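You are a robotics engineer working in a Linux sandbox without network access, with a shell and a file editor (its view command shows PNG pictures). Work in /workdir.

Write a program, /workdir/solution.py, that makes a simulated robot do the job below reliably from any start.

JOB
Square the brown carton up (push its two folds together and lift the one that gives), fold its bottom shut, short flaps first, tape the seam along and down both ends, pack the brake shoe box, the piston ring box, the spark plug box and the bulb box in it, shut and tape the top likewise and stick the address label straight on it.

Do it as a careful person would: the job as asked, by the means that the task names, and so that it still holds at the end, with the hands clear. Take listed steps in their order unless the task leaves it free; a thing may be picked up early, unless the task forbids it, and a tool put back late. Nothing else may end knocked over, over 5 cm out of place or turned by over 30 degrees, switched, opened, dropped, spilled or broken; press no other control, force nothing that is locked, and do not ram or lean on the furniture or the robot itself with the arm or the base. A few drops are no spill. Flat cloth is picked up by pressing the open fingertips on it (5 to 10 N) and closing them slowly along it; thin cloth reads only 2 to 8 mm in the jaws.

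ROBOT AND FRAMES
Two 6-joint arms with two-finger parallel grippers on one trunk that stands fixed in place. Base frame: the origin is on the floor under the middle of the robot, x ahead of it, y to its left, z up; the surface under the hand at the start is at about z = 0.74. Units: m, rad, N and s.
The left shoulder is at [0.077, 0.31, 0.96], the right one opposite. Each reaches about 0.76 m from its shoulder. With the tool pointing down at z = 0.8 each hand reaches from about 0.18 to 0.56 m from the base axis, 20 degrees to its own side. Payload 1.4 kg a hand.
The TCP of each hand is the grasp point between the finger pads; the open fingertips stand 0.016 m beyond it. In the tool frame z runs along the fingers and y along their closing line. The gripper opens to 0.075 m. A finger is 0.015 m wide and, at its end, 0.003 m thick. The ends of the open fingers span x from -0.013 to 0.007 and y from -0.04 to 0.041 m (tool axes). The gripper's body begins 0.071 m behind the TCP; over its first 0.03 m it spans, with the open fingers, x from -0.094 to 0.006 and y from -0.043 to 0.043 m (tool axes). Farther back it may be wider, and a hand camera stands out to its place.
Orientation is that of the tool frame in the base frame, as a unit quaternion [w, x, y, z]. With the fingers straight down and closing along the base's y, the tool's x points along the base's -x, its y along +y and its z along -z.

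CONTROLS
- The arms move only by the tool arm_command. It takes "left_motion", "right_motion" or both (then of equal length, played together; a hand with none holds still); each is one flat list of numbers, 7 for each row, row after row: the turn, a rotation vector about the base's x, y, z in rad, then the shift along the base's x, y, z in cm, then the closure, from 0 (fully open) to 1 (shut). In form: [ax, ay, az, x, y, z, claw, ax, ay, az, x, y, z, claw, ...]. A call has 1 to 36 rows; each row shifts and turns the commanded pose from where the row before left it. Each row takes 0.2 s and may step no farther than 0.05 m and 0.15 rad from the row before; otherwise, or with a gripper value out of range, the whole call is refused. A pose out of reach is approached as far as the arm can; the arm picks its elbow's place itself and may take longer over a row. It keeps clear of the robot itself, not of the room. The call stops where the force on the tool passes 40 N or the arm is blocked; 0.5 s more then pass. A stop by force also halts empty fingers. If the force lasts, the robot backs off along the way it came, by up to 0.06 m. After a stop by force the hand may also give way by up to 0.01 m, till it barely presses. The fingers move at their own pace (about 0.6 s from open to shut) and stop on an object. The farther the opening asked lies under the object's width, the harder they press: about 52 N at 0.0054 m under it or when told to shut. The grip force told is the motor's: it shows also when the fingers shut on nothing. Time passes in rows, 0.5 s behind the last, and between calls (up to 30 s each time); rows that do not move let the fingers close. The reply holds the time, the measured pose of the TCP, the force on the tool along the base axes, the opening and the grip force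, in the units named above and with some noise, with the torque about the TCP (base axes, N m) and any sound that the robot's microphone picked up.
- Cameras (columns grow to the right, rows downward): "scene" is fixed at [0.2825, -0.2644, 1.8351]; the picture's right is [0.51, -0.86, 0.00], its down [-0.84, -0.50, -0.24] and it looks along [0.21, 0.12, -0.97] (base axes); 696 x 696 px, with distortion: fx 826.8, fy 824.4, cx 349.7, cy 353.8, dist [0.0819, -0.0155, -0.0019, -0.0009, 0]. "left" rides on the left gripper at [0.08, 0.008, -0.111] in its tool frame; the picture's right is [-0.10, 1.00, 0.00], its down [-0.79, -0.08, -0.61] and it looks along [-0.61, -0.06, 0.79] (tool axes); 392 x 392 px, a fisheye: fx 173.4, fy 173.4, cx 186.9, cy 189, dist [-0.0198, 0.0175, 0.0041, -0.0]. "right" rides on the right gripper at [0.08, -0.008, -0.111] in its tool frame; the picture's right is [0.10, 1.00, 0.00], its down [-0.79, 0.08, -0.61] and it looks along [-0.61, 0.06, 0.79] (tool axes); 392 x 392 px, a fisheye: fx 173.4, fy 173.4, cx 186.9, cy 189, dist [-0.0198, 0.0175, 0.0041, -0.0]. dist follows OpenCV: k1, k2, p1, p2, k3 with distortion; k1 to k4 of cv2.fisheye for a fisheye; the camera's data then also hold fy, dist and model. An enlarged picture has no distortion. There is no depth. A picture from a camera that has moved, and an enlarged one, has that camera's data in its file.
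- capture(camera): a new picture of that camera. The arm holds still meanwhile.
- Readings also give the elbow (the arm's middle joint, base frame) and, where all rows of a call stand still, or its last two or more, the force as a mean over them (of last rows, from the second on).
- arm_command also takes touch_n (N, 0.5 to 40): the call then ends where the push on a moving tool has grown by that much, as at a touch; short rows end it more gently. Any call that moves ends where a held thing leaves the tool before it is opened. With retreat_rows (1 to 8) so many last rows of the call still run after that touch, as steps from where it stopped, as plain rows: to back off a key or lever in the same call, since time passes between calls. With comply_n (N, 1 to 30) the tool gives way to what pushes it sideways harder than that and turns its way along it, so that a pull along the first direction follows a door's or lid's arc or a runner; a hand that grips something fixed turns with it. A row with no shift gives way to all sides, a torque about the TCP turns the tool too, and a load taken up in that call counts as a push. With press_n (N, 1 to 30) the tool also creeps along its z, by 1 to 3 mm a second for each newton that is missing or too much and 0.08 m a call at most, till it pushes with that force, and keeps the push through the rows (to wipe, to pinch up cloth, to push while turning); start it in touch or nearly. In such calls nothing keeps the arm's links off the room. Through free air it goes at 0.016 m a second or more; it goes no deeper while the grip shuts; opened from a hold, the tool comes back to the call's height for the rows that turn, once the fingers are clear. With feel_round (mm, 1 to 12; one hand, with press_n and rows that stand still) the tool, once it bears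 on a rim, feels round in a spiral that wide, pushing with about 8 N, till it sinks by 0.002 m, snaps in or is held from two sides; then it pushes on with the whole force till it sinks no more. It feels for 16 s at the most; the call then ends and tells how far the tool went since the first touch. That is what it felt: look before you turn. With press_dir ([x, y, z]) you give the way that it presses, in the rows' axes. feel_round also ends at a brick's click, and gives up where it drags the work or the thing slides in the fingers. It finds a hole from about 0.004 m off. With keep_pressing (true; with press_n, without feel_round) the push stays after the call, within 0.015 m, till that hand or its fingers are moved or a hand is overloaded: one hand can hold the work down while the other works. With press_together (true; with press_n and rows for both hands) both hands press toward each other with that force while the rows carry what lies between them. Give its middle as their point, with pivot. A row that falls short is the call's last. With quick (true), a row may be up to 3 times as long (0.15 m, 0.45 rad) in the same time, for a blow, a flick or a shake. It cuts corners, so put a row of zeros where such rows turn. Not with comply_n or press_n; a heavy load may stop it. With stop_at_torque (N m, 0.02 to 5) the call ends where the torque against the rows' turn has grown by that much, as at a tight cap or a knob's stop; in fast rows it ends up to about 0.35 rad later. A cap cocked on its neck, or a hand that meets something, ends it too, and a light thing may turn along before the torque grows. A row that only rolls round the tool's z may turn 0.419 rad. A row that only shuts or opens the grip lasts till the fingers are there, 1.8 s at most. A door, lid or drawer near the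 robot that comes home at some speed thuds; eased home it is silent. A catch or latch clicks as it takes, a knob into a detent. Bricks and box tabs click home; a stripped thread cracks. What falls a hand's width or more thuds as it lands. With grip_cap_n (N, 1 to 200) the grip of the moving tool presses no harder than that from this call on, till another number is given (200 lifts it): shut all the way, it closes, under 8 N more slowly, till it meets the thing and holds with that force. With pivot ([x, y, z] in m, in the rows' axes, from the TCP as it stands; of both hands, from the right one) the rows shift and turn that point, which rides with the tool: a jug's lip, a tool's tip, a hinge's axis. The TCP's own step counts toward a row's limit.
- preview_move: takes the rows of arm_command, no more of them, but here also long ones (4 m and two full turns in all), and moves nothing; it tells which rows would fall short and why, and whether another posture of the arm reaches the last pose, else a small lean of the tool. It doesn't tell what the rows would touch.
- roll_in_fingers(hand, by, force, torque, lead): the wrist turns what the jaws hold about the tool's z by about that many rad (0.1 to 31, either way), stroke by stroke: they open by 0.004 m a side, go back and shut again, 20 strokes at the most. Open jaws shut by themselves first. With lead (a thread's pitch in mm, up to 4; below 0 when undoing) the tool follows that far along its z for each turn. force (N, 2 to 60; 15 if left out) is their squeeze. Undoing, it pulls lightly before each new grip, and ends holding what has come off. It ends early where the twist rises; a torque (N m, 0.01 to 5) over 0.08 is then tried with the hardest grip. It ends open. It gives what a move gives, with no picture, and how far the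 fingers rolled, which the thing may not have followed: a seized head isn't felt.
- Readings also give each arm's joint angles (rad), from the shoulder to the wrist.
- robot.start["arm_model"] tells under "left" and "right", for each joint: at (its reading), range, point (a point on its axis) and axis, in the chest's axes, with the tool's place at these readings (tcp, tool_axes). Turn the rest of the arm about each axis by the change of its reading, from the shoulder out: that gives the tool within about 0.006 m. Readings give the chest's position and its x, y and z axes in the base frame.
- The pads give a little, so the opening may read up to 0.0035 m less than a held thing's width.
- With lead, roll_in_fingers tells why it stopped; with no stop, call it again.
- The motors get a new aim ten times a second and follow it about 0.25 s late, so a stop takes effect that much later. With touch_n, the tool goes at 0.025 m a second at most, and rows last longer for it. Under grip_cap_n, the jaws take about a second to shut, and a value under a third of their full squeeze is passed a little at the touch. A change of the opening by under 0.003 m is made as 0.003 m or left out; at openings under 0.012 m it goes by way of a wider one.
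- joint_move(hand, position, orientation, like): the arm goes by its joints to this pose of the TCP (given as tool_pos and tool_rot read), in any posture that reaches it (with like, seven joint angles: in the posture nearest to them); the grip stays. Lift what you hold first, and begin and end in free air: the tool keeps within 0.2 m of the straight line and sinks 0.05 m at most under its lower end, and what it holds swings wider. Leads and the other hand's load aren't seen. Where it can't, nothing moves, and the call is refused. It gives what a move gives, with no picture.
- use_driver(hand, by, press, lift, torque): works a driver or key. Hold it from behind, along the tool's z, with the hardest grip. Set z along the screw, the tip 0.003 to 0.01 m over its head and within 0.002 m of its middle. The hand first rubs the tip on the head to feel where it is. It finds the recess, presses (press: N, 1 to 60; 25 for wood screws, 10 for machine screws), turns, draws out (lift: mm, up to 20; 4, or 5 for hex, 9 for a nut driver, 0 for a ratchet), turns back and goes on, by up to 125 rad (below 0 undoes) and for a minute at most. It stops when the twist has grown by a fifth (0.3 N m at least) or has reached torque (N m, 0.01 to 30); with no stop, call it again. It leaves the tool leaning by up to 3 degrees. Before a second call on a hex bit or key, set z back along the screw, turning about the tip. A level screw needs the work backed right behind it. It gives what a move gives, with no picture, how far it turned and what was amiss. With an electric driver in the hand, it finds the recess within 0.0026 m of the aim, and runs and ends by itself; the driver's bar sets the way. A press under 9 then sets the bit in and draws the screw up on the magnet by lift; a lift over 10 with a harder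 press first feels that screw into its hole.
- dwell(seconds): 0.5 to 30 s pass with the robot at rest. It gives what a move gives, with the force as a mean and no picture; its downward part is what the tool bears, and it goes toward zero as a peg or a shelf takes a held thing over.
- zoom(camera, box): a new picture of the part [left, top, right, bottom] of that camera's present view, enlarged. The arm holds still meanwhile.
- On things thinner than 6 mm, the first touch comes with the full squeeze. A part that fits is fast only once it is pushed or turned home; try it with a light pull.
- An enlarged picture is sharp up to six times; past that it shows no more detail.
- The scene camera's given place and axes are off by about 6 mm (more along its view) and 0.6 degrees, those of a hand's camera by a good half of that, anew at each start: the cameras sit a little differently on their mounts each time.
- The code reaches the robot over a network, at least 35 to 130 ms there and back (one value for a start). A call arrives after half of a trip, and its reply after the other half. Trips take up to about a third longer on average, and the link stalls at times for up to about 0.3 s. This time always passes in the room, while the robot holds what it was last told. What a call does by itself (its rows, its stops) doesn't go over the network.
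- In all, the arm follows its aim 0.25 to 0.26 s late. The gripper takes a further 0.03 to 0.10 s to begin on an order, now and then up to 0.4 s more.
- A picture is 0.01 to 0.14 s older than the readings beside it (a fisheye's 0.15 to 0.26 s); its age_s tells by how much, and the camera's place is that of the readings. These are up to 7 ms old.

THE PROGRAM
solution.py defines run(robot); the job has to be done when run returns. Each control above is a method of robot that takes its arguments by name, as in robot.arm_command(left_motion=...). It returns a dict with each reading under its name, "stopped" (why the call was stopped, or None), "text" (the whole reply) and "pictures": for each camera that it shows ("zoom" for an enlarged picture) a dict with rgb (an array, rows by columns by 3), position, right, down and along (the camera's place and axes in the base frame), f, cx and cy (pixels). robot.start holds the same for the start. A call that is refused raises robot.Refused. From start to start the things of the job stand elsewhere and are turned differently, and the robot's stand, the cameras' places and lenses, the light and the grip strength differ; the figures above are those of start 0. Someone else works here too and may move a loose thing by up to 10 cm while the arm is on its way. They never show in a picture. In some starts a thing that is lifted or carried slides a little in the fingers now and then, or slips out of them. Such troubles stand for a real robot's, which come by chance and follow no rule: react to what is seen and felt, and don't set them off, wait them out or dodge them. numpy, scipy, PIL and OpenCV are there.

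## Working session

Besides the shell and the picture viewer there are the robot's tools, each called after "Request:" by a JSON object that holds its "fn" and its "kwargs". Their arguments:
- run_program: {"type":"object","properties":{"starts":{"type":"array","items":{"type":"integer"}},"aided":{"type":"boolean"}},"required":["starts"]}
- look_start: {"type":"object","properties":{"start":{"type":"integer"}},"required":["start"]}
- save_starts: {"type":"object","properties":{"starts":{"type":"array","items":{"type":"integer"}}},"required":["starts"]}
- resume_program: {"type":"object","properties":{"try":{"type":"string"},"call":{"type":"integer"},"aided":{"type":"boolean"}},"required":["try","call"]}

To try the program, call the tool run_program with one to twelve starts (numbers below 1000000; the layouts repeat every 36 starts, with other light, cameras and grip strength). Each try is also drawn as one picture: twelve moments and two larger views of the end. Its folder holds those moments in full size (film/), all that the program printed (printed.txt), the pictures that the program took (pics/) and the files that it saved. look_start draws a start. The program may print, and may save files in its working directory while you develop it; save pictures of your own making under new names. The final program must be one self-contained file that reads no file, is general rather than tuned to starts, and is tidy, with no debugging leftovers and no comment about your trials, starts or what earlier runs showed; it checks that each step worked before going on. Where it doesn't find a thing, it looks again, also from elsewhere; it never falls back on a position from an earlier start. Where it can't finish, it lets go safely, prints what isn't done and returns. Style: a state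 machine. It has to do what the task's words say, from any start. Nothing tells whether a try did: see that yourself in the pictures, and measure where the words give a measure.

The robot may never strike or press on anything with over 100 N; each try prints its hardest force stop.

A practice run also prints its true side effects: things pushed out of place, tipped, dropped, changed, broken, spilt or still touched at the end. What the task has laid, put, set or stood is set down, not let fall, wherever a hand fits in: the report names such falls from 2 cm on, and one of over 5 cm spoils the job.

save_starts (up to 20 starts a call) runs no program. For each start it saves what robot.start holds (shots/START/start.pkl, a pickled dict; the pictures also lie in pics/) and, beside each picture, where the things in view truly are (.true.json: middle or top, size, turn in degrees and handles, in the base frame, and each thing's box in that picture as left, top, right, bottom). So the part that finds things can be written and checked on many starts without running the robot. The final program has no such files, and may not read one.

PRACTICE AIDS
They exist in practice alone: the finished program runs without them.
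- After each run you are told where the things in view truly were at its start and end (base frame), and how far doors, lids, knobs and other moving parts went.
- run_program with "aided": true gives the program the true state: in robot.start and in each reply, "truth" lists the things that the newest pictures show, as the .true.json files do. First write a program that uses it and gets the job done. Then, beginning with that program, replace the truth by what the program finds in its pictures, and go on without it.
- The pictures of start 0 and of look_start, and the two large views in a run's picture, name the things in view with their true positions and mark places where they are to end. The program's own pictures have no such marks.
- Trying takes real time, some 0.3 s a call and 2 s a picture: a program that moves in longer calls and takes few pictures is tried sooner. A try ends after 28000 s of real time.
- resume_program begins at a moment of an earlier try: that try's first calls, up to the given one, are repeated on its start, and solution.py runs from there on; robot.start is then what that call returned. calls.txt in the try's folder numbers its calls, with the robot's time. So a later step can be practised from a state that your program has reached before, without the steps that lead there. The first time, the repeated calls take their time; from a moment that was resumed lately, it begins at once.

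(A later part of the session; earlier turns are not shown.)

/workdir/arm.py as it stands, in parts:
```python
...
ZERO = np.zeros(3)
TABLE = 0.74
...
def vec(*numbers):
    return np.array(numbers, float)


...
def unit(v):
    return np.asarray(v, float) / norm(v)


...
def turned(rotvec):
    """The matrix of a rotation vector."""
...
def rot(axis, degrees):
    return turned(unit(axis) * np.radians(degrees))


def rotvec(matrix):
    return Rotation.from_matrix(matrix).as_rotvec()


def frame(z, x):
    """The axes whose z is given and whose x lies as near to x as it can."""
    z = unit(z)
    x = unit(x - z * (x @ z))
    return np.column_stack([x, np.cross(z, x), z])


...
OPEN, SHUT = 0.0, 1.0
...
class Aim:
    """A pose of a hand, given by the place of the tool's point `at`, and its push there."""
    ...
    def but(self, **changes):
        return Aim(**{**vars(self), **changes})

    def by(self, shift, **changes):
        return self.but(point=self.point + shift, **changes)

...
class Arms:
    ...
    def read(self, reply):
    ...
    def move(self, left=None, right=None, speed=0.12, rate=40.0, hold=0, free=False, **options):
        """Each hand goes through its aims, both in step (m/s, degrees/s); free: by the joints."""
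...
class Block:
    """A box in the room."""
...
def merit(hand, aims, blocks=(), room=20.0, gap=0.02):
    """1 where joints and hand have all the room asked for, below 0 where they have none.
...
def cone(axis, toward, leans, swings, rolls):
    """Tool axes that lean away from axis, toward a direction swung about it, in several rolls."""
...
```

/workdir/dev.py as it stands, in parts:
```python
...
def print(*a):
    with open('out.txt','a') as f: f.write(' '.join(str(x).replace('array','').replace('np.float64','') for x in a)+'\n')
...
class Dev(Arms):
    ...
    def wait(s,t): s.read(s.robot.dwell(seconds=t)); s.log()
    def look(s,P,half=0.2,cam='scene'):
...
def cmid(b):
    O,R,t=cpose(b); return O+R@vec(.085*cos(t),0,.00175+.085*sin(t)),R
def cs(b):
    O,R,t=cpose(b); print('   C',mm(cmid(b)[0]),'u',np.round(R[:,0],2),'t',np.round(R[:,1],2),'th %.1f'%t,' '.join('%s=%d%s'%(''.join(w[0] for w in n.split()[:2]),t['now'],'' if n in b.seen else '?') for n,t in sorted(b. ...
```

```bash
cd /workdir; ls; cat arm.py; cat dev.py
```

```text
arm.py
dev.py
exp.py
kin.py
last.sh
mk.sh
montage.py
old
pics
plot.py
rect.py
runs
s1.py
shots
solution.py
start0
stiff.py
tmp
import numpy as np
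from scipy.spatial.transform import Rotation

# --------------------------------------------------------------------------
# Geometry
# --------------------------------------------------------------------------
X, Y, Z = np.eye(3)
ZERO = np.zeros(3)
TABLE = 0.74


class Trouble(Exception):
    """A step did not work out."""


def vec(*numbers):
    return np.array(numbers, float)


def norm(v):
    return float(np.linalg.norm(v))


def unit(v):
    return np.asarray(v, float) / norm(v)


def sin(degrees):
    return np.sin(np.radians(degrees))


def cos(degrees):
    return np.cos(np.radians(degrees))


def wrap(degrees, period=360.0):
    return (degrees + period / 2) % period - period / 2


def heading(degrees):
    return vec(cos(degrees), sin(degrees), 0)


def bearing(v):
    return float(np.degrees(np.arctan2(v[1], v[0])))


def turned(rotvec):
    """The matrix of a rotation vector."""
    angle = norm(rotvec)
    if angle < 1e-12:
        return np.eye(3)
    x, y, z = np.asarray(rotvec) / angle
    k = np.array([[0, -z, y], [z, 0, -x], [-y, x, 0]])
    return np.eye(3) + np.sin(angle) * k + (1 - np.cos(angle)) * k @ k


def rot(axis, degrees):
    return turned(unit(axis) * np.radians(degrees))


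def rotvec(matrix):
    return Rotation.from_matrix(matrix).as_rotvec()


def frame(z, x):
    """The axes whose z is given and whose x lies as near to x as it can."""
    z = unit(z)
    x = unit(x - z * (x @ z))
    return np.column_stack([x, np.cross(z, x), z])


def tool(azimuth, tilt, roll=0.0):
    """Fingers down, raised by tilt toward azimuth and rolled about themselves."""
    return rot(Z, azimuth) @ rot(Y, -tilt) @ frame(-Z, -X) @ rot(Z, roll)


# --------------------------------------------------------------------------
# The arms
# --------------------------------------------------------------------------
JOINT_LOW = vec(-2.583, -1.536, 0.30, -1.536, 0.035, -2.059)
JOINT_HIGH = vec(3.019, 2.059, 3.054, 1.536, 3.107, 2.059)
STIFFNESS = vec(80, 80, 80, 10, 10, 10)                    # N m / rad
DEAD_BAND = vec(0.006, 0.019, 0.017, 0.018, 0.013, 0.012)  # rad, from friction
DROOP = vec(0, -0.003, -0.003, 0, 0, 0)                    # rad
TIP = vec(-0.002, 0, 0.016)                                # the fingertips, tool axes
OPEN, SHUT = 0.0, 1.0


class Hand:
    """One arm: its kinematics, what it was last told and what it reads."""

    def __init__(self, name):
        self.name = name
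        self.side = 1 if name == 'left' else -1
        self.base = vec(0.06, 0.3 * self.side, 0.96)
        self.q = None                 # joint angles as read
        self.width = None             # opening as read
        self.sent = None              # commanded position and axes
        self.aim = None               # where it is meant to be
        self.sense = np.zeros(6)      # the way each joint last slid
        self.trim = np.zeros(6)       # learnt correction of the command
        self.load = (0.0, ZERO)       # weight and centre of what it carries

    def chain(self, q):
        """Position and axes of the tool, and each joint's point and axis."""
        s = self.side
        steps = ((0.02, 0, 0), (0, 0, 0.264), (0.245, 0, 0.06), (0.074, 0, 0),
                 (0, 0, 0), (0.1663, 0, -0.044))
        axes = (-s * Z, Y, Y, Y, s * Z, -s * X)
        p, R, points, ways = self.base, np.eye(3), [], []
        for angle, axis, step in zip(q - vec(0, 0, np.pi / 2, 0, np.pi / 2, 0), axes, steps):
            points.append(p)
            ways.append(R @ axis)
            R = R @ turned(axis * angle)
            p = p + R @ step
        return p, R @ frame(X, -Z), np.array(points), np.array(ways)

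    def solve(self, p, R):
        """Joint angles for a pose, limits aside; a pose too far off gives a stretched arm."""
        d = p - 0.1663 * R[:, 2] - 0.044 * R[:, 0] - self.base
        azimuth = np.arctan2(d[1], d[0])
        out = vec(np.cos(azimuth), np.sin(azimuth), 0)
        across = np.cross(Z, out)
        aside = float(np.clip(R[:, 2] @ across, -1, 1))
        pitch = np.arctan2(-R[2, 2], R[:, 2] @ out)
        r, h = d @ out - 0.02 - 0.074 * np.cos(pitch), d[2] + 0.074 * np.sin(pitch)
        upper, fore = 0.264, np.hypot(0.245, 0.06)
        bend = np.arccos(np.clip((r * r + h * h - upper ** 2 - fore ** 2) / (2 * upper * fore), -1, 1))
        q2 = np.arctan2(r, h) - np.arctan2(fore * np.sin(bend), upper + fore * np.cos(bend))
        q3 = bend + np.arctan2(0.06, 0.245)
        q4 = wrap(pitch - q2 - q3 + np.pi / 2, 2 * np.pi)
        x0 = -np.sin(pitch) * out - np.cos(pitch) * Z
        q6 = -self.side * np.arctan2(R[:, 0] @ np.cross(R[:, 2], x0), R[:, 0] @ x0)
        return vec(-self.side * azimuth, q2, q3, q4, np.pi / 2 + self.side * np.arcsin(aside), q6)

    def angles(self, aim):
        return self.solve(aim.point - aim.R @ aim.at, aim.R)

    def command(self, aim):
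        """The joint command under which the soft arm holds this aim, friction aside."""
        q = self.angles(aim)
        p, R, points, ways = self.chain(q)
        weight, centre = self.load
        torque = (np.cross(aim.point - points, aim.push) + aim.twist
                  + np.cross(p + R @ centre - points, weight * Z))
        return q + (torque * ways).sum(1) / STIFFNESS + DROOP

    def room(self, *aims):
        """How far, in degrees, the joints stay from their limits at these aims."""
        qs = np.array([q for aim in aims for q in (self.angles(aim), self.command(aim))])
        return float(np.degrees(np.minimum(qs - JOINT_LOW, JOINT_HIGH - qs).min()))

    @property
    def R(self):
        return self.chain(self.q)[1]

    def point(self, at=TIP):
        """Where a point that rides with the tool is read to be."""
        p, R = self.chain(self.q)[:2]
        return p + R @ at


class Aim:
    """A pose of a hand, given by the place of the tool's point `at`, and its push there."""

    def __init__(self, point, R, grip=None, push=ZERO, at=TIP, twist=ZERO):
        self.point, self.R, self.grip = np.asarray(point, float), R, grip
        self.push, self.at, self.twist = push, at, twist

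    def but(self, **changes):
        return Aim(**{**vars(self), **changes})

    def by(self, shift, **changes):
        return self.but(point=self.point + shift, **changes)

    def about(self, at):
        """The same pose, told by another point of the tool."""
        point = self.point + self.R @ (at - self.at)
        return self.but(point=point, at=at, twist=self.twist + np.cross(self.point - point, self.push))

    def toward(self, other, share):
        a = self.about(other.at)
        mixed = {k: getattr(a, k) + share * (getattr(other, k) - getattr(a, k))
                 for k in ('point', 'push', 'twist')}
        return other.but(R=turned(share * rotvec(other.R @ a.R.T)) @ a.R, **mixed)


class Arms:
    """Moves both hands along lists of aims, making up for their softness and friction."""

    def __init__(self, robot):
        self.robot = robot
        self.left, self.right = self.hands = Hand('left'), Hand('right')
        self.read(robot.start)
        for hand in self.hands:
            self.restart(hand, OPEN)

    def read(self, reply):
        for hand in self.hands:
            if hand.name + '_tool_pos' in reply:
                w, x, y, z = reply[hand.name + '_tool_rot']
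                hand.q = hand.solve(np.array(reply[hand.name + '_tool_pos']),
                                    Rotation.from_quat([x, y, z, w]).as_matrix())
                hand.width = reply[hand.name + '_gripper_width']
        return reply

    @staticmethod
    def restart(hand, grip):
        """After a stop the command lies where the hand is."""
        hand.sent = hand.chain(hand.q)[:2]
        hand.aim = Aim(hand.point(), hand.R, grip)
        hand.sense, hand.trim = np.zeros(6), np.zeros(6)

    def move(self, left=None, right=None, speed=0.12, rate=40.0, hold=0, free=False, **options):
        """Each hand goes through its aims, both in step (m/s, degrees/s); free: by the joints."""
        plans = {hand: aims if isinstance(aims, list) else [aims]
                 for hand, aims in zip(self.hands, (left, right)) if aims is not None}
        steps = {hand: [] for hand in plans}
        for i in range(max(map(len, plans.values()))):
            legs = {}
            for hand, aims in plans.items():
                a, b = steps[hand][-1] if i else hand.aim, aims[min(i, len(aims) - 1)]
                legs[hand] = a, b.but(grip=a.grip) if b.grip is None else b
            count = max(self.rows_for(a, b, speed, rate) for a, b in legs.values())
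            for hand, (a, b) in legs.items():
                qa, qb = hand.angles(a), hand.angles(b)
                for share in np.arange(1, count + 1) / count:
                    step = a.toward(b, share)
                    if free:
                        p, step.R = hand.chain(qa + share * (qb - qa))[:2]
                        step.point = p + step.R @ step.at
                    steps[hand].append(step)
        commands = {hand: self.commands(hand, steps[hand]) for hand in plans}
        self.play({hand: c + c[-1:] * hold for hand, c in commands.items()}, **options)

    @staticmethod
    def rows_for(a, b, speed, rate):
        a = a.about(b.at)
        seconds = max(norm(b.point - a.point) / speed, np.degrees(norm(rotvec(b.R @ a.R.T))) / rate,
                      norm(b.push - a.push) / 15)
        return max(1, int(np.ceil(seconds / 0.2 - 1e-6)))

    @staticmethod
    def commands(hand, steps):
        """Joint commands that lead each joint by its dead band the way it is to slide."""
        commands, before = [], hand.angles(hand.aim)
        for step in steps:
            q = hand.angles(step)
            hand.sense = np.clip(hand.sense + (q - before) / 0.002, -1, 1)
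            commands.append((hand.command(step) + hand.sense * DEAD_BAND + hand.trim, step.grip))
            before = q
        hand.aim = steps[-1]
        return commands

    def play(self, commands, **options):
        rows = {hand: [] for hand in commands}
        for entries in zip(*commands.values()):
            shifts = {}
            for hand, (q, grip) in zip(commands, entries):
                p, R = hand.chain(np.clip(q, JOINT_LOW + 0.004, JOINT_HIGH - 0.004))[:2]
                shifts[hand] = rotvec(R @ hand.sent[1].T), p - hand.sent[0], grip
                hand.sent = p, R
            parts = 1 + int(max(max(norm(turn) / 0.145, norm(shift) / 0.048) for turn, shift, _ in shifts.values()))
            for hand, (turn, shift, grip) in shifts.items():
                rows[hand] += [[*(turn / parts), *(100 * shift / parts), grip]] * parts
        for first in range(0, len(next(iter(rows.values()))), 36):
            motions = {hand.name + '_motion': [float(x) for row in rows[hand][first:first + 36] for x in row]
                       for hand in rows}
            reply = self.read(self.robot.arm_command(**motions, **options))
            why = reply['stopped'] or next((key for key in reply if 'out of reach' in key), None)
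            if why:
                for hand in rows:
                    self.restart(hand, motions[hand.name + '_motion'][-1])
                raise Trouble('a move was cut short: ' + why[:90])

    def settle(self, *hands):
        """In free air, takes out what is left between the aim and the readings."""
        commands = {}
        for hand in hands:
            error = hand.angles(hand.aim) - hand.q
            hand.sense = np.where(abs(error) > 0.15 * DEAD_BAND, np.sign(error), hand.sense)
            hand.trim = hand.trim + error
            commands[hand] = [(hand.command(hand.aim) + hand.sense * DEAD_BAND + hand.trim, hand.aim.grip)] * 2
        self.play(commands)

    def go(self, hand, *aims, **options):
        self.move(**{hand.name: list(aims)}, **options)

    def shift(self, hand, by, **options):
        self.go(hand, hand.aim.by(by), **options)

    def grip(self, hand, closure, **options):
        self.go(hand, hand.aim.but(grip=closure), hold=3, **options)


# --------------------------------------------------------------------------
# Choosing how to hold a hand
# --------------------------------------------------------------------------
HAND_BALLS = np.array(    # the hand behind its fingertips: x, y, z, radius in tool axes
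    [(x, y, z, 0.006) for x in (-0.09, -0.044, 0.002) for y in (-0.039, 0.039) for z in (-0.075, -0.098)]
    + [(-0.05, 0, -0.045, 0.012), (0, 0, -0.045, 0.01), (0.03, 0, -0.125, 0.01), (0.08, 0, -0.111, 0.02),
       (-0.044, 0, -0.125, 0.035), (-0.044, 0, -0.166, 0.038)])


class Block:
    """A box in the room."""

    def __init__(self, centre, size, R=np.eye(3)):
        self.centre, self.size, self.R = np.asarray(centre, float), np.asarray(size, float), R

    def distance(self, points):
        d = abs((points - self.centre) @ self.R) - self.size / 2
        return np.linalg.norm(np.maximum(d, 0), axis=-1) + np.minimum(d.max(-1), 0)

    def moved(self, centre, turn=np.eye(3)):
        return Block(centre, self.size, turn @ self.R)


def clearance(hand, aim, blocks):
    """The least gap between the hand, its wrist and forearm, and the table or the blocks."""
    p, R, joints, _ = hand.chain(hand.angles(aim))
    balls = np.vstack([p + HAND_BALLS[:, :3] @ R.T, joints[3], (joints[2] + 3 * joints[3]) / 4])
    radii = np.r_[HAND_BALLS[:, 3], 0.04, 0.035]
    return min([(balls[:, 2] - radii).min() - TABLE] + [(b.distance(balls) - radii).min() for b in blocks])


def merit(hand, aims, blocks=(), room=20.0, gap=0.02):
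    """1 where joints and hand have all the room asked for, below 0 where they have none.

    blocks is one list for all aims, or a list for each.
    """
    score = min(hand.room(*aims) / room, 1.5)
    if score < -1:
        return score
    lists = blocks if blocks and isinstance(blocks[0], list) else [blocks] * len(aims)
    free = min(min(clearance(hand, aim, b) for aim, b in zip(aims, lists)) / gap, 1.5)
    return min(score, free) + 0.05 * (score + free)


def cone(axis, toward, leans, swings, rolls):
    """Tool axes that lean away from axis, toward a direction swung about it, in several rolls."""
    for lean in leans:
        for swing in swings if lean else swings[:1]:
            side = rot(axis, swing) @ unit(toward - axis * (toward @ axis))
            base = frame(cos(lean) * axis + sin(lean) * side, sin(lean) * axis - cos(lean) * side)
            for roll in rolls:
                yield base @ rot(Z, roll)
from arm import *
import pickle,glob,os,sys
np.set_printoptions(precision=3,suppress=True,linewidth=170)
def print(*a):
    with open('out.txt','a') as f: f.write(' '.join(str(x).replace('array','').replace('np.float64','') for x in a)+'\n')
def mm(v): return np.round(np.asarray(v)*1000).astype(int)
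def project(pic,P):
    d=np.atleast_2d(P)-pic['position']; x=d@pic['right'];y=d@pic['down'];z=d@pic['along']
    m=pic.get('model'); fy=pic.get('fy',pic['f'])
    if m=='fisheye':
        r=np.hypot(x,y)+1e-12; t=np.arctan2(r,z); k=pic['dist']; td=t*(1+k[0]*t**2+k[1]*t**4+k[2]*t**6+k[3]*t**8); a,b=x/r*td,y/r*td
    else:
        a,b=x/z,y/z
        if m=='radial':
            k1,k2,p1,p2,k3=pic['dist']; r2=a*a+b*b; g=1+k1*r2+k2*r2*r2+k3*r2**3
            a,b=a*g+2*p1*a*b+p2*(r2+2*a*a),b*g+p1*(r2+2*b*b)+2*p2*a*b
    return np.column_stack([pic['cx']+pic['f']*a,pic['cy']+fy*b])
def plain(o):
    if isinstance(o,Aim): return ('Aim',vars(o))
    return o
class Dev(Arms):
    def __init__(s,robot):
        s.T={}; s.mem={}; s.n=-1; s.cam=robot.start.get('pictures',{}).get('scene'); s.seen=[]; s.quiet=False
        super().__init__(robot); s.L,s.Rt=s.left,s.right
        if s.clock>0:
            for f in sorted(glob.glob('/workdir/runs/*/log.pkl'),key=os.path.getmtime)[::-1][:80]:
                es=[]
                with open(f,'rb') as fh:
                    while fh.peek(1): es.append(pickle.load(fh))
                es=[e for e in es if abs(e['t']-s.clock)<0.3 and np.allclose(e['q'],[h.q for h in s.hands],atol=0.003)]
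                if es:
                    e=es[-1]; s.T={**e['T'],**s.T}; s.mem=e['mem']; s.n=e['n']; s.cam=e['cam']
                    for h,d in zip(s.hands,e['h']): h.sent,h.sense,h.trim,h.load=d[:4]; h.aim=Aim(**d[4])
                    break
            else: print('no log for resume')
    def read(s,r):
        s.n+=1
        if 'clock' in r: s.clock=r['clock']
        if 'left_force' in r: s.last=r
        for t in r.get('truth',[]): s.T[t['name'].replace('brown carton ','')]=t
        s.seen=[t['name'].replace('brown carton ','') for t in r.get('truth',[])]
        extra=[l for l in r.get('text','').split('\n') if 'sound' in l or 'heard' in l or 'thud' in l]
        if extra: print('  note',extra)
        return super().read(r)
    def log(s):
        with open('log.pkl','ab') as f:
            pickle.dump(dict(t=s.clock,n=s.n,T=s.T,seen=s.seen,mem=s.mem,q=[h.q for h in s.hands],cam=s.cam and {k:v for k,v in s.cam.items() if k!='rgb'},h=[(h.sent,h.sense,h.trim,h.load,vars(h.aim)) for h in s.hands]),f)
    def play(s,commands,**o):
        for h,c in commands.items():
            q=np.array([x[0] for x in c]); ov=np.maximum(JOINT_LOW-q,q-JOINT_HIGH).max(0)
            if ov.max()>0.02: print('  !limit',h.name,np.round(np.degrees(np.maximum(ov,0))))
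        try: super().play(commands,**o)
        except Trouble as e: print('  STOP',e)
        s.log()
        if not s.quiet: s.show(*commands)
    def F(s,h): return np.array(s.last[h.name+'_force'])
    def show(s,*hs):
        print('#%d'%s.n,*['| %s %s e%s r%s F%s%s'%(h.name[0],mm(h.point(h.aim.at)),mm(h.point(h.aim.at)-h.aim.point),np.round(np.degrees(rotvec(h.R@h.aim.R.T))).astype(int),np.round(s.F(h)).astype(int),' w%.1f'%(h.width*1000) if 0.0005<h.width<0.074 else '') for h in hs])
    def snap(s,cam='scene'):
        p=s.read(s.robot.capture(camera=cam))['pictures'][cam]
        if cam=='scene': s.cam=p
        s.log(); return p
    def wait(s,t): s.read(s.robot.dwell(seconds=t)); s.log()
    def look(s,P,half=0.2,cam='scene'):
        if cam=='scene':
            if s.cam is None: s.snap()
            c=s.cam
        else:
            h=getattr(s,cam); R=h.R; sg=h.side
            c=dict(position=h.point(vec(.08,.008*sg,-.111)),right=R@[-.1*sg,1,0],down=R@[-.79,-.08*sg,-.61],along=R@[-.61,-.06*sg,.79],f=173.4,cx=190,cy=190,model='fisheye',dist=[0,0,0,0])
        u,v=project(c,P)[0]; W=696 if cam=='scene' else 392
        a=min(W/2,half*c['f']/norm(np.array(P)-c['position'])); u=np.clip(u,a,W-a); v=np.clip(v,a,W-a)
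        r=s.read(s.robot.zoom(camera=cam,box=[int(u-a),int(v-a),int(u+a),int(v+a)]))['pictures']['zoom']; s.log(); return r
def guard(f):
    def run(robot):
        import traceback
        try: f(Dev(robot))
        except Exception: print(traceback.format_exc()[-700:])
    return run
def cpose(b):
    """middle of the front wall, carton axes (u,t,n), opening angle"""
    th=[b.T[n]['now'] if n!='back wall' else 180-b.T[n]['now'] for n in ('left wall','right wall','back wall') if n in b.seen] or [b.T['left wall']['now']]
    t=th[0]; e=vec(cos(t),0,sin(t)); m=vec(-sin(t),0,cos(t)); A=vec(-.12,0,.00175); B=A+.24*X
    M={'brown carton':('centre',0*X),'left wall':('centre',A+.085*e+.00175*m),'right wall':('centre',B+.085*e-.00175*m),'back wall':('centre',A+.17*e+.12*X+.00175*Z)}
    for s,nm in ((-1,'bottom'),(1,'top')):
        M['front %s flap'%nm]=('pivot',s*.0507*Y); M['back %s flap'%nm]=('pivot',M['back wall'][1]+s*.0507*Y)
        for k in ('left','right'): M['%s %s flap'%(k,nm)]=('pivot',M[k+' wall'][1]+s*.0468*Y)
    ns=[n for n in M if n in b.seen]; P=np.array([M[n][1] for n in ns]); Q=np.array([b.T[n][M[n][0]] for n in ns])
    if len(ns)<3: print('  !cpose few',ns)
    R=Rotation.align_vectors(Q-Q.mean(0),P-P.mean(0))[0].as_matrix()
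    return Q.mean(0)-R@P.mean(0),R,t
def cmid(b):
    O,R,t=cpose(b); return O+R@vec(.085*cos(t),0,.00175+.085*sin(t)),R
def cs(b):
    O,R,t=cpose(b); print('   C',mm(cmid(b)[0]),'u',np.round(R[:,0],2),'t',np.round(R[:,1],2),'th %.1f'%t,' '.join('%s=%d%s'%(''.join(w[0] for w in n.split()[:2]),t['now'],'' if n in b.seen else '?') for n,t in sorted(b.T.items()) if 'flap' in n and abs(t['now'])>1.5),[n for n in b.seen if 'tape' in n and 'gun' not in n] or '')
```

```bash
cd /workdir; cat exp.py; cat mk.sh last.sh; ls runs | tail -8; ls runs/024_start20
```

```text
from dev import *
@guard
def run(b):
    c,Rc=cmid(b); u,t,n=Rc.T
    l,r=b.left.aim,b.right.aim; m=(l.point+r.point)/2
    def at(a,dz,ang,dy=0):
        T=rot(Y,ang); return a.but(point=m+T@(a.point-m)+dz*Z+dy*Y,R=T@a.R,push=T@a.push*0.7)
    for dz,ang in ((0.01,0),(0.02,0),(0.03,0),(0.04,0),(0.05,0),(0.06,0),(0.08,0),(0.1,0),(0.1,10),(0.11,20),(0.12,30),(0.13,45)):
        b.move(at(l,dz,ang),at(r,dz,ang),speed=0.04,rate=20); cs(b)
        c,Rc=cmid(b); print('     rel',[mm((h.point()-c)@Rc) for h in b.hands])
        if dz==0.03: b.snap('left'); b.snap('right')
        if c[2]<0.835 and dz>0.03: break
#!/bin/bash
# concatenates the given modules into solution.py
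python3 - "$@" <<'P'
import sys,re
out=[]
for f in sys.argv[1:]:
    s=open(f).read()
    s=s.split("if __name__=='__main__':")[0]
    s=re.sub(r'^from (kin|lib|dev|vis|arm|job|eye) import \*\n','',s,flags=re.M)
    out.append(s)
src='import json,time\n'+'\n'.join(out)
compile(src,'solution.py','exec')
open('solution.py','w').write(src)
P
#!/bin/bash
# prints the newest run's log and makes a montage of its pictures: last.sh cols size
cd /workdir; d=$(ls -dt runs/* | head -1); echo $d $(tail -1 $d/calls.txt); grep -v "^ *$" $d/out.txt | tail -n ${3:-60} | cut -c1-260
rm -f tmp/a.png; f=$(ls $d/pics/*.png 2>/dev/null | grep -v '/000_'); [ -n "$f" ] && python3 montage.py ${1:-3} ${2:-500} tmp/a.png $f; true
020_start20
021_start20
021_start7
022_start20
023_start20
024_start20
025_start20
026_start20
calls.txt
film
film.png
log.pkl
out.txt
pics
printed.txt
solution.py
```

```bash
cd /workdir; for r in 022 024 025; do echo "=== $r"; awk '/^@guard|^def [a-z_]+\(b/{f=1} f' runs/${r}_start20/solution.py | awk '/^def cs\(b\)/{g=1} g' | tail -n +3; done; cat runs/024_start20/out.txt | tail -30 | cut -c1-200
```

```text
=== 022

@guard
def run(b):
    O,R,t=cpose(b); u,w,_=R.T; O[2]=TABLE
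    A=O-0.121*u; B=O+0.12*u; C=B+0.171*u
    RL=lambda a: frame(-Z+0.1*w+np.tan(np.radians(a))*u,-w); RR=lambda a: frame(-Z-np.tan(np.radians(a))*u+0.2*w,-w)
    l=Aim(A-0.015*u,RL(15),SHUT); r=Aim(C+0.015*u,RR(5),SHUT)
    b.move(l.by(0.1*Z),r.by(0.1*Z),free=True)
    b.move(l.by(0.02*Z),r.by(0.02*Z),hold=2)
    b.move(l.but(push=-4*Z),r.but(push=-4*Z),hold=1,speed=0.04)
    zl,zr=[h.point()[2]-TABLE for h in b.hands]
    def go(th,f,al,ar):
        c=B+0.174*(cos(th)*u+sin(th)*Z)+zr*Z; d=unit(A-c)
        b.move(Aim(A-0.003*u+zl*Z,RL(al),push=f*u*0.95-9*Z),Aim(c,RR(ar),push=f*d-(4*Z if th<1 else 0)),speed=0.06,hold=1)
        print('   ',(th,f,al,ar),b.T['brown carton']['centre'],b.T['left wall']['now'],b.T['back wall']['now'])
    b.move(Aim(A+0.003*u+zl*Z,RL(15),push=-1*Z),Aim(C-0.003*u+zr*Z,RR(5),push=-1*Z),speed=0.03)
    go(0,8,15,5)
    for al,ar in ((15,5),(15,-5),(15,-15),(5,-15),(5,-5),(5,5),(-5,0)):
        go(14,18,al,ar)
        if cpose(b)[2]>6: break
    else: return
    b.look(O+0.08*u,0.35)
    for th,f in ((25,18),(35,14),(45,10),(60,8),(75,7),(90,6),(100,6)):
        go(th,f,np.interp(th,[14,60],[al,58]),np.interp(th,[14,60],[ar,0]))
    b.look(O+0.08*u,0.35)
    b.go(b.right,b.right.aim.by(0.05*u+0.02*Z,push=ZERO)); cs(b); b.wait(5); cs(b)
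    b.look(O+0.08*u,0.35)
=== 024

@guard
def run(b):
    O,R,t=cpose(b); u,w,_=R.T; u=unit(u*[1,1,0]); O[2]=TABLE
    def th(): return b.T['left wall']['now'],b.T['brown carton']['centre']
    l,r=b.left.aim,b.right.aim
    fl=l.push*[1,1,0]-0.4*7*Z*0
    b.move([l.by(0.012*Z,push=fl+2*Z),l.by(0.012*Z+0.11*u,push=fl+2*Z),l.by(0.11*u)],[r.by(0.012*Z),r.by(0.012*Z+0.11*u),r.by(0.11*u)],speed=0.06); cs(b)
    O=O+0.11*u; A=O-0.121*u; B=O+0.12*u
    def at(t,f):
        c=B+0.168*(cos(t)*u+sin(t)*Z)+0.004*(sin(t)*u-cos(t)*Z); return r.but(point=c,push=f)
    b.go(b.right,*[at(t,4*unit(-u-Z)) for t in (75,90,105,115)],speed=0.06); print(th())
    b.go(b.left,b.left.aim.by(-0.01*u+0.005*Z,push=ZERO),b.left.aim.by(-0.16*u+0.09*Z,push=ZERO)); print(th())
    for t in (130,145,160): b.go(b.right,at(t,-2*Z),speed=0.06); print(th())
    b.wait(5); b.look(O,0.3)
    for t in (145,130,115,100,90,80,70): b.go(b.right,at(t,ZERO),speed=0.06); print(th())
    b.shift(b.right,0.05*u+0.08*Z); o=[]
    for s in (0.5,2,8,16): b.wait(s); o.append(th()[0])
    print(o); cs(b)
=== 025

def tumble(b,c,Rc,size,off,turn,goal,squeeze=9):
    """c,Rc,size: carton block; off: pivot from the middle (base axes); turn: rotvec; goal: middle at the end"""
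    u=Rc[:,0]*np.sign(-Rc[1,0]); plans={}
    def mid(k):
        T=turned(turn*k); h=abs((T@Rc)[2])@size/2; p=c+(goal-c)*k; p[2]=TABLE+h+0.025; return p,T
    poses=[(c,np.eye(3))]+[mid(k) for k in np.linspace(0,1,7)]; p,T=poses[-1]; poses.append((p-0.025*Z,T))
    blocks=[[Block(p,size,T@Rc)] for p,T in poses]
    for h in b.hands:
        e=u*h.side
        def path(R): return [Aim(p+T@(off-0.1235*e),T@R,SHUT,push=squeeze*T@e) for p,T in poses]
        s,R=max(((merit(h,path(R)[::2],blocks[::2]),R) for R in cone(e,X,(25,40,52),range(-100,101,20),range(0,360,30))),key=lambda x:x[0])
        plans[h]=path(R); print(h.name,'merit %.2f'%s,R[:,2],R[:,0])
    l,r=plans.values()
    pre=[a.by(-0.04*unit(a.push),push=ZERO) for a in (l[0],r[0])]
    b.move(pre[0].by(0.15*Z-0.03*u),pre[1].by(0.15*Z+0.03*u),free=True); b.move(*pre)
    b.move(l[0].but(push=ZERO),r[0].but(push=ZERO),speed=0.05); cs(b)
    b.move(l[0],r[0]); cs(b)
    for i in (1,3,5,7,8):
        b.move(l[max(i-1,1):i+1],r[max(i-1,1):i+1],speed=0.08,rate=25); cs(b)
    b.move(l[-1].but(push=ZERO),r[-1].but(push=ZERO)); cs(b)
    b.move(*[a.by(-0.05*unit(a.push),push=ZERO) for a in (l[-1],r[-1])]); cs(b)
@guard
def run(b):
    c,Rc=cmid(b); u,t,n=Rc.T
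    T=np.column_stack([-Y,-Z,X])@Rc.T
    tumble(b,c,Rc,vec(0.247,0.274,0.177),-0.03*t,rotvec(T),vec(0.45,-0.13,0))
    b.wait(3); cs(b); b.look(vec(0.45,-0.13,0.9),0.3)
#12 | l [ 441 -163  739] e[ -9 -12  -1] r[ 0 -1 -1] F[-5  7 10] | r [ 441 -444  887] e[-8 39 -5] r[8 2 1] F[ 0 -1  5]
   C [ 446 -301  827] u [-0.01 -1.   -0.  ] t [ 1.   -0.01 -0.  ] th 76.9  
#13 | r [ 441 -323  886] e[-8  4 -8] r[1 3 1] F[ 5 -4  1]
(119.9, [0.446, -0.282, 0.75])
#14 | l [456  10 826] e[ 5  1 -3] r[1 0 1] F[ 5 -1 -2]
(114.8, [0.446, -0.262, 0.742])
#15 | r [ 445 -294  870] e[-4 -4 -2] r[0 1 0] F[-1 -1  3]
(125.0, [0.446, -0.258, 0.742])
#16 | r [ 448 -270  842] e[ -1 -10   3] r[-2  0  0] F[ 0 -2  4]
(135.0, [0.447, -0.245, 0.742])
#17 | r [ 451 -258  809] e[  2 -20   8] r[-4 -1 -1] F[ 1 -5  8]
(135.0, [0.449, -0.2, 0.742])
#20 | r [ 450 -261  838] e[ 1 -1 -2] r[0 0 0] F[ 0  0 -2]
(119.8, [0.447, -0.188, 0.742])
#21 | r [ 449 -289  869] e[ 0  0 -2] r[0 0 0] F[-1  1 -2]
(102.1, [0.448, -0.188, 0.742])
#22 | r [ 448 -326  892] e[-1  1 -2] r[0 0 0] F[ 0 -1 -4]
(92.9, [0.448, -0.188, 0.742])
#23 | r [ 448 -369  906] e[0 0 0] r[0 0 0] F[-5  2 -2]
(92.1, [0.448, -0.188, 0.742])
#24 | r [ 448 -398  909] e[0 1 1] r[0 0 0] F[-5  3 -1]
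(92.1, [0.448, -0.188, 0.742])
#25 | r [ 446 -427  906] e[-2  1  1] r[0 0 0] F[-7  3 -2]
(92.1, [0.448, -0.188, 0.742])
#26 | r [ 447 -455  898] e[0 1 1] r[0 0 0] F[-5  3 -1]
(92.1, [0.448, -0.188, 0.742])
#27 | r [ 452 -509  981] e[ 5 -3  4] r[-1 -2  0] F[-6  3 -3]
[92.1, 92.1, 92.1, 92.1]
   C [ 448 -184  829] u [-0.06 -1.    0.  ] t [ 1.   -0.06  0.  ] th 92.1  
```

View /workdir/start0/pics/000_scene.png

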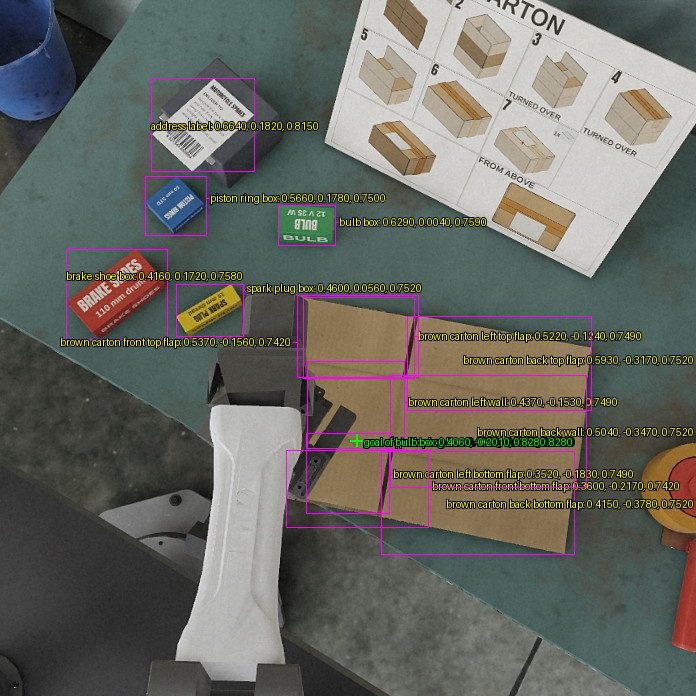

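View /workdir/runs/024_start20/film.png

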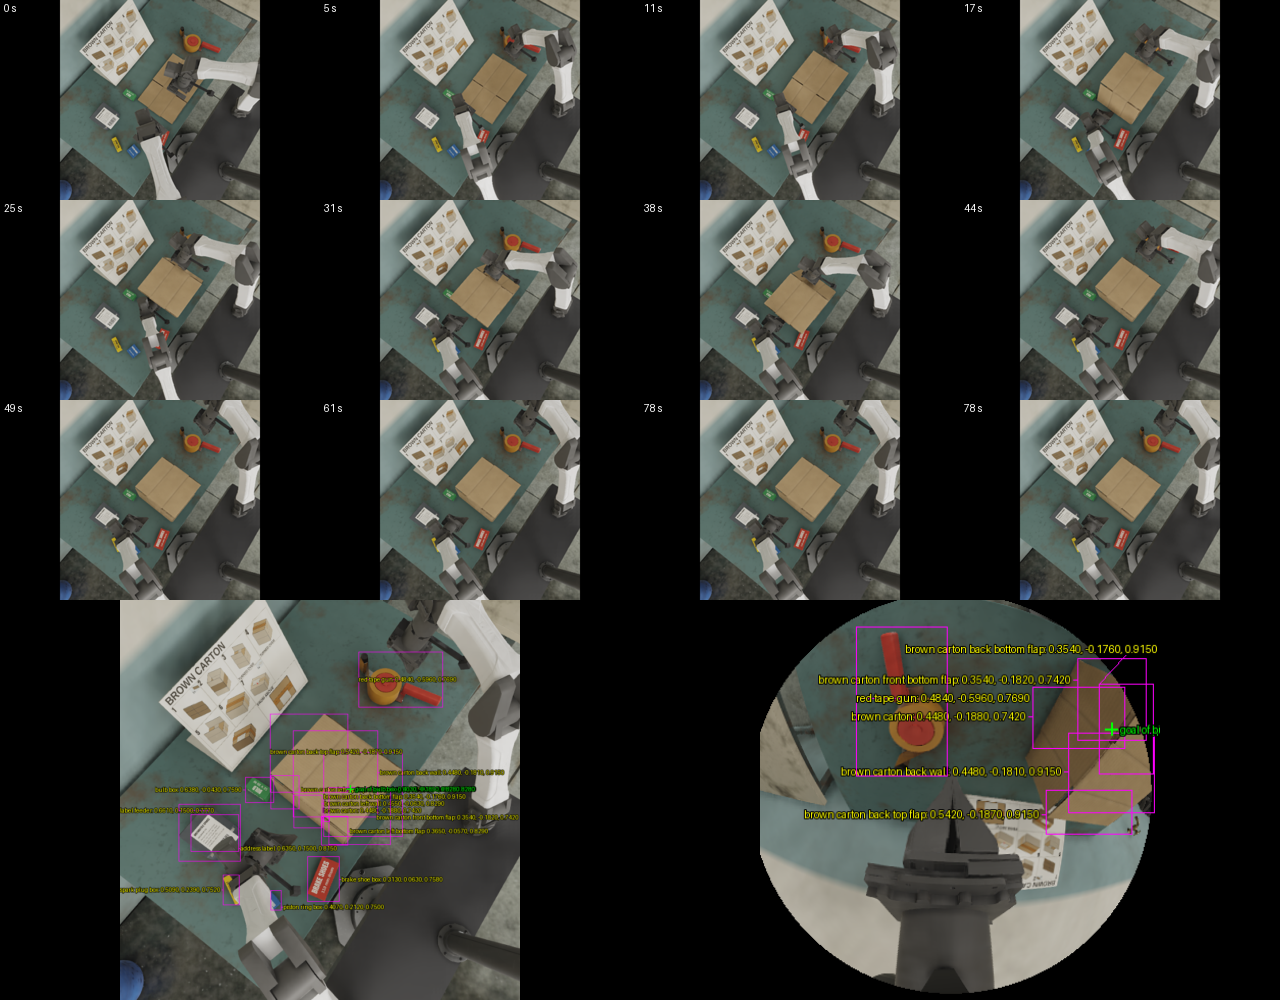

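```bash
cd /workdir; python3 - <<'E'
s=open('dev.py').read()
s=s.replace("""                es=[e for e in es if abs(e['t']-s.clock)<0.3 and np.allclose(e['q'],[h.q for h in s.hands],atol=0.003)]
                if es:
                    e=es[-1];""","""                es=sorted([e for e in es if abs(e['t']-s.clock)<31 and np.allclose(e['q'],[h.q for h in s.hands],atol=0.004)],key=lambda e:-abs(e['t']-s.clock))
                if es:
                    e=es[-1]; print('resumed',f[14:-8],e['n'],'dt %.2f'%(e['t']-s.clock));""")
open('dev.py','w').write(s)
E
cat > job.py <<'E'
from dev import *
def tumble(b,c,Rc,size,turn,goal,squeeze=7,off=ZERO):
    """c,Rc,size: carton block; turn: rotvec; goal: middle at the end"""
    u=Rc[:,0]*np.sign(-Rc[1,0]); n=Rc[:,2]; plans={}
    def mid(k):
        T=turned(turn*k); h=abs((T@Rc)[2])@size/2; p=c+(goal-c)*k; p[2]=TABLE+h+0.02; return p,T,k
    poses=[(c,np.eye(3),0)]+[mid(k) for k in np.linspace(0,1,7)]; p,T,_=poses[-1]; poses.append((p-0.02*Z,T,1))
    blocks=[[Block(p,size,T@Rc)] for p,T,k in poses]
    def lpath(s,a0,a1):
        R=frame(u,np.cross(s*n,u))
        return [Aim(p+T@(off-0.1235*u),T@R@rot(Y,a0+(a1-a0)*k),OPEN,push=squeeze*T@u) for p,T,k in poses]
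    sc,arg=max(((merit(b.left,lpath(*a)[::2],blocks[::2])-0.002*abs(a[1]-a[2]),a) for a in [(s,a0,a1) for s in (1,-1) for a0 in range(-40,41,10) for a1 in range(-40,41,10)]),key=lambda x:x[0])
    l=lpath(*arg); print('left %.2f'%sc,arg)
    def rpath(R): return [Aim(p+T@(off+0.1235*u),turned(turn*[0,0,1]*k)@R,SHUT,push=-squeeze*T@u) for p,T,k in poses]
    sc,R=max(((merit(b.right,rpath(R)[::2],blocks[::2]),R) for R in cone(-u,X,(25,40,52),range(-100,101,20),range(0,360,30))),key=lambda x:x[0])
    r=rpath(R); print('right %.2f'%sc,R[:,2],R[:,0])
    pre=[a.by(-0.04*unit(a.push),push=ZERO) for a in (l[0],r[0])]
    b.move(pre[0].by(0.15*Z-0.03*u),pre[1].by(0.15*Z+0.03*u),free=True); b.move(*pre)
    b.move(l[0].but(push=ZERO),r[0].but(push=ZERO),speed=0.05); cs(b)
    b.move(l[0],r[0]); cs(b)
    for i in (1,3,5,7,8):
        b.move(l[max(i-1,1):i+1],r[max(i-1,1):i+1],speed=0.08,rate=25); cs(b)
    b.move(l[-1].but(push=ZERO),r[-1].but(push=ZERO)); cs(b)
    b.move(*[a.by(-0.05*unit(a.push),push=ZERO) for a in (l[-1],r[-1])]); cs(b)
E
cat > exp.py <<'E'
from job import *
@guard
def run(b):
    c,Rc=cmid(b); u,t,n=Rc.T
    T=np.column_stack([-Y,-Z,X])@Rc.T
    tumble(b,c,Rc,vec(0.247,0.274,0.177),rotvec(T),vec(0.45,-0.17,0))
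    b.wait(3); cs(b); b.look(vec(0.45,-0.17,0.9),0.3)
E
./mk.sh arm.py dev.py job.py exp.py
```

```text
(no output)
```

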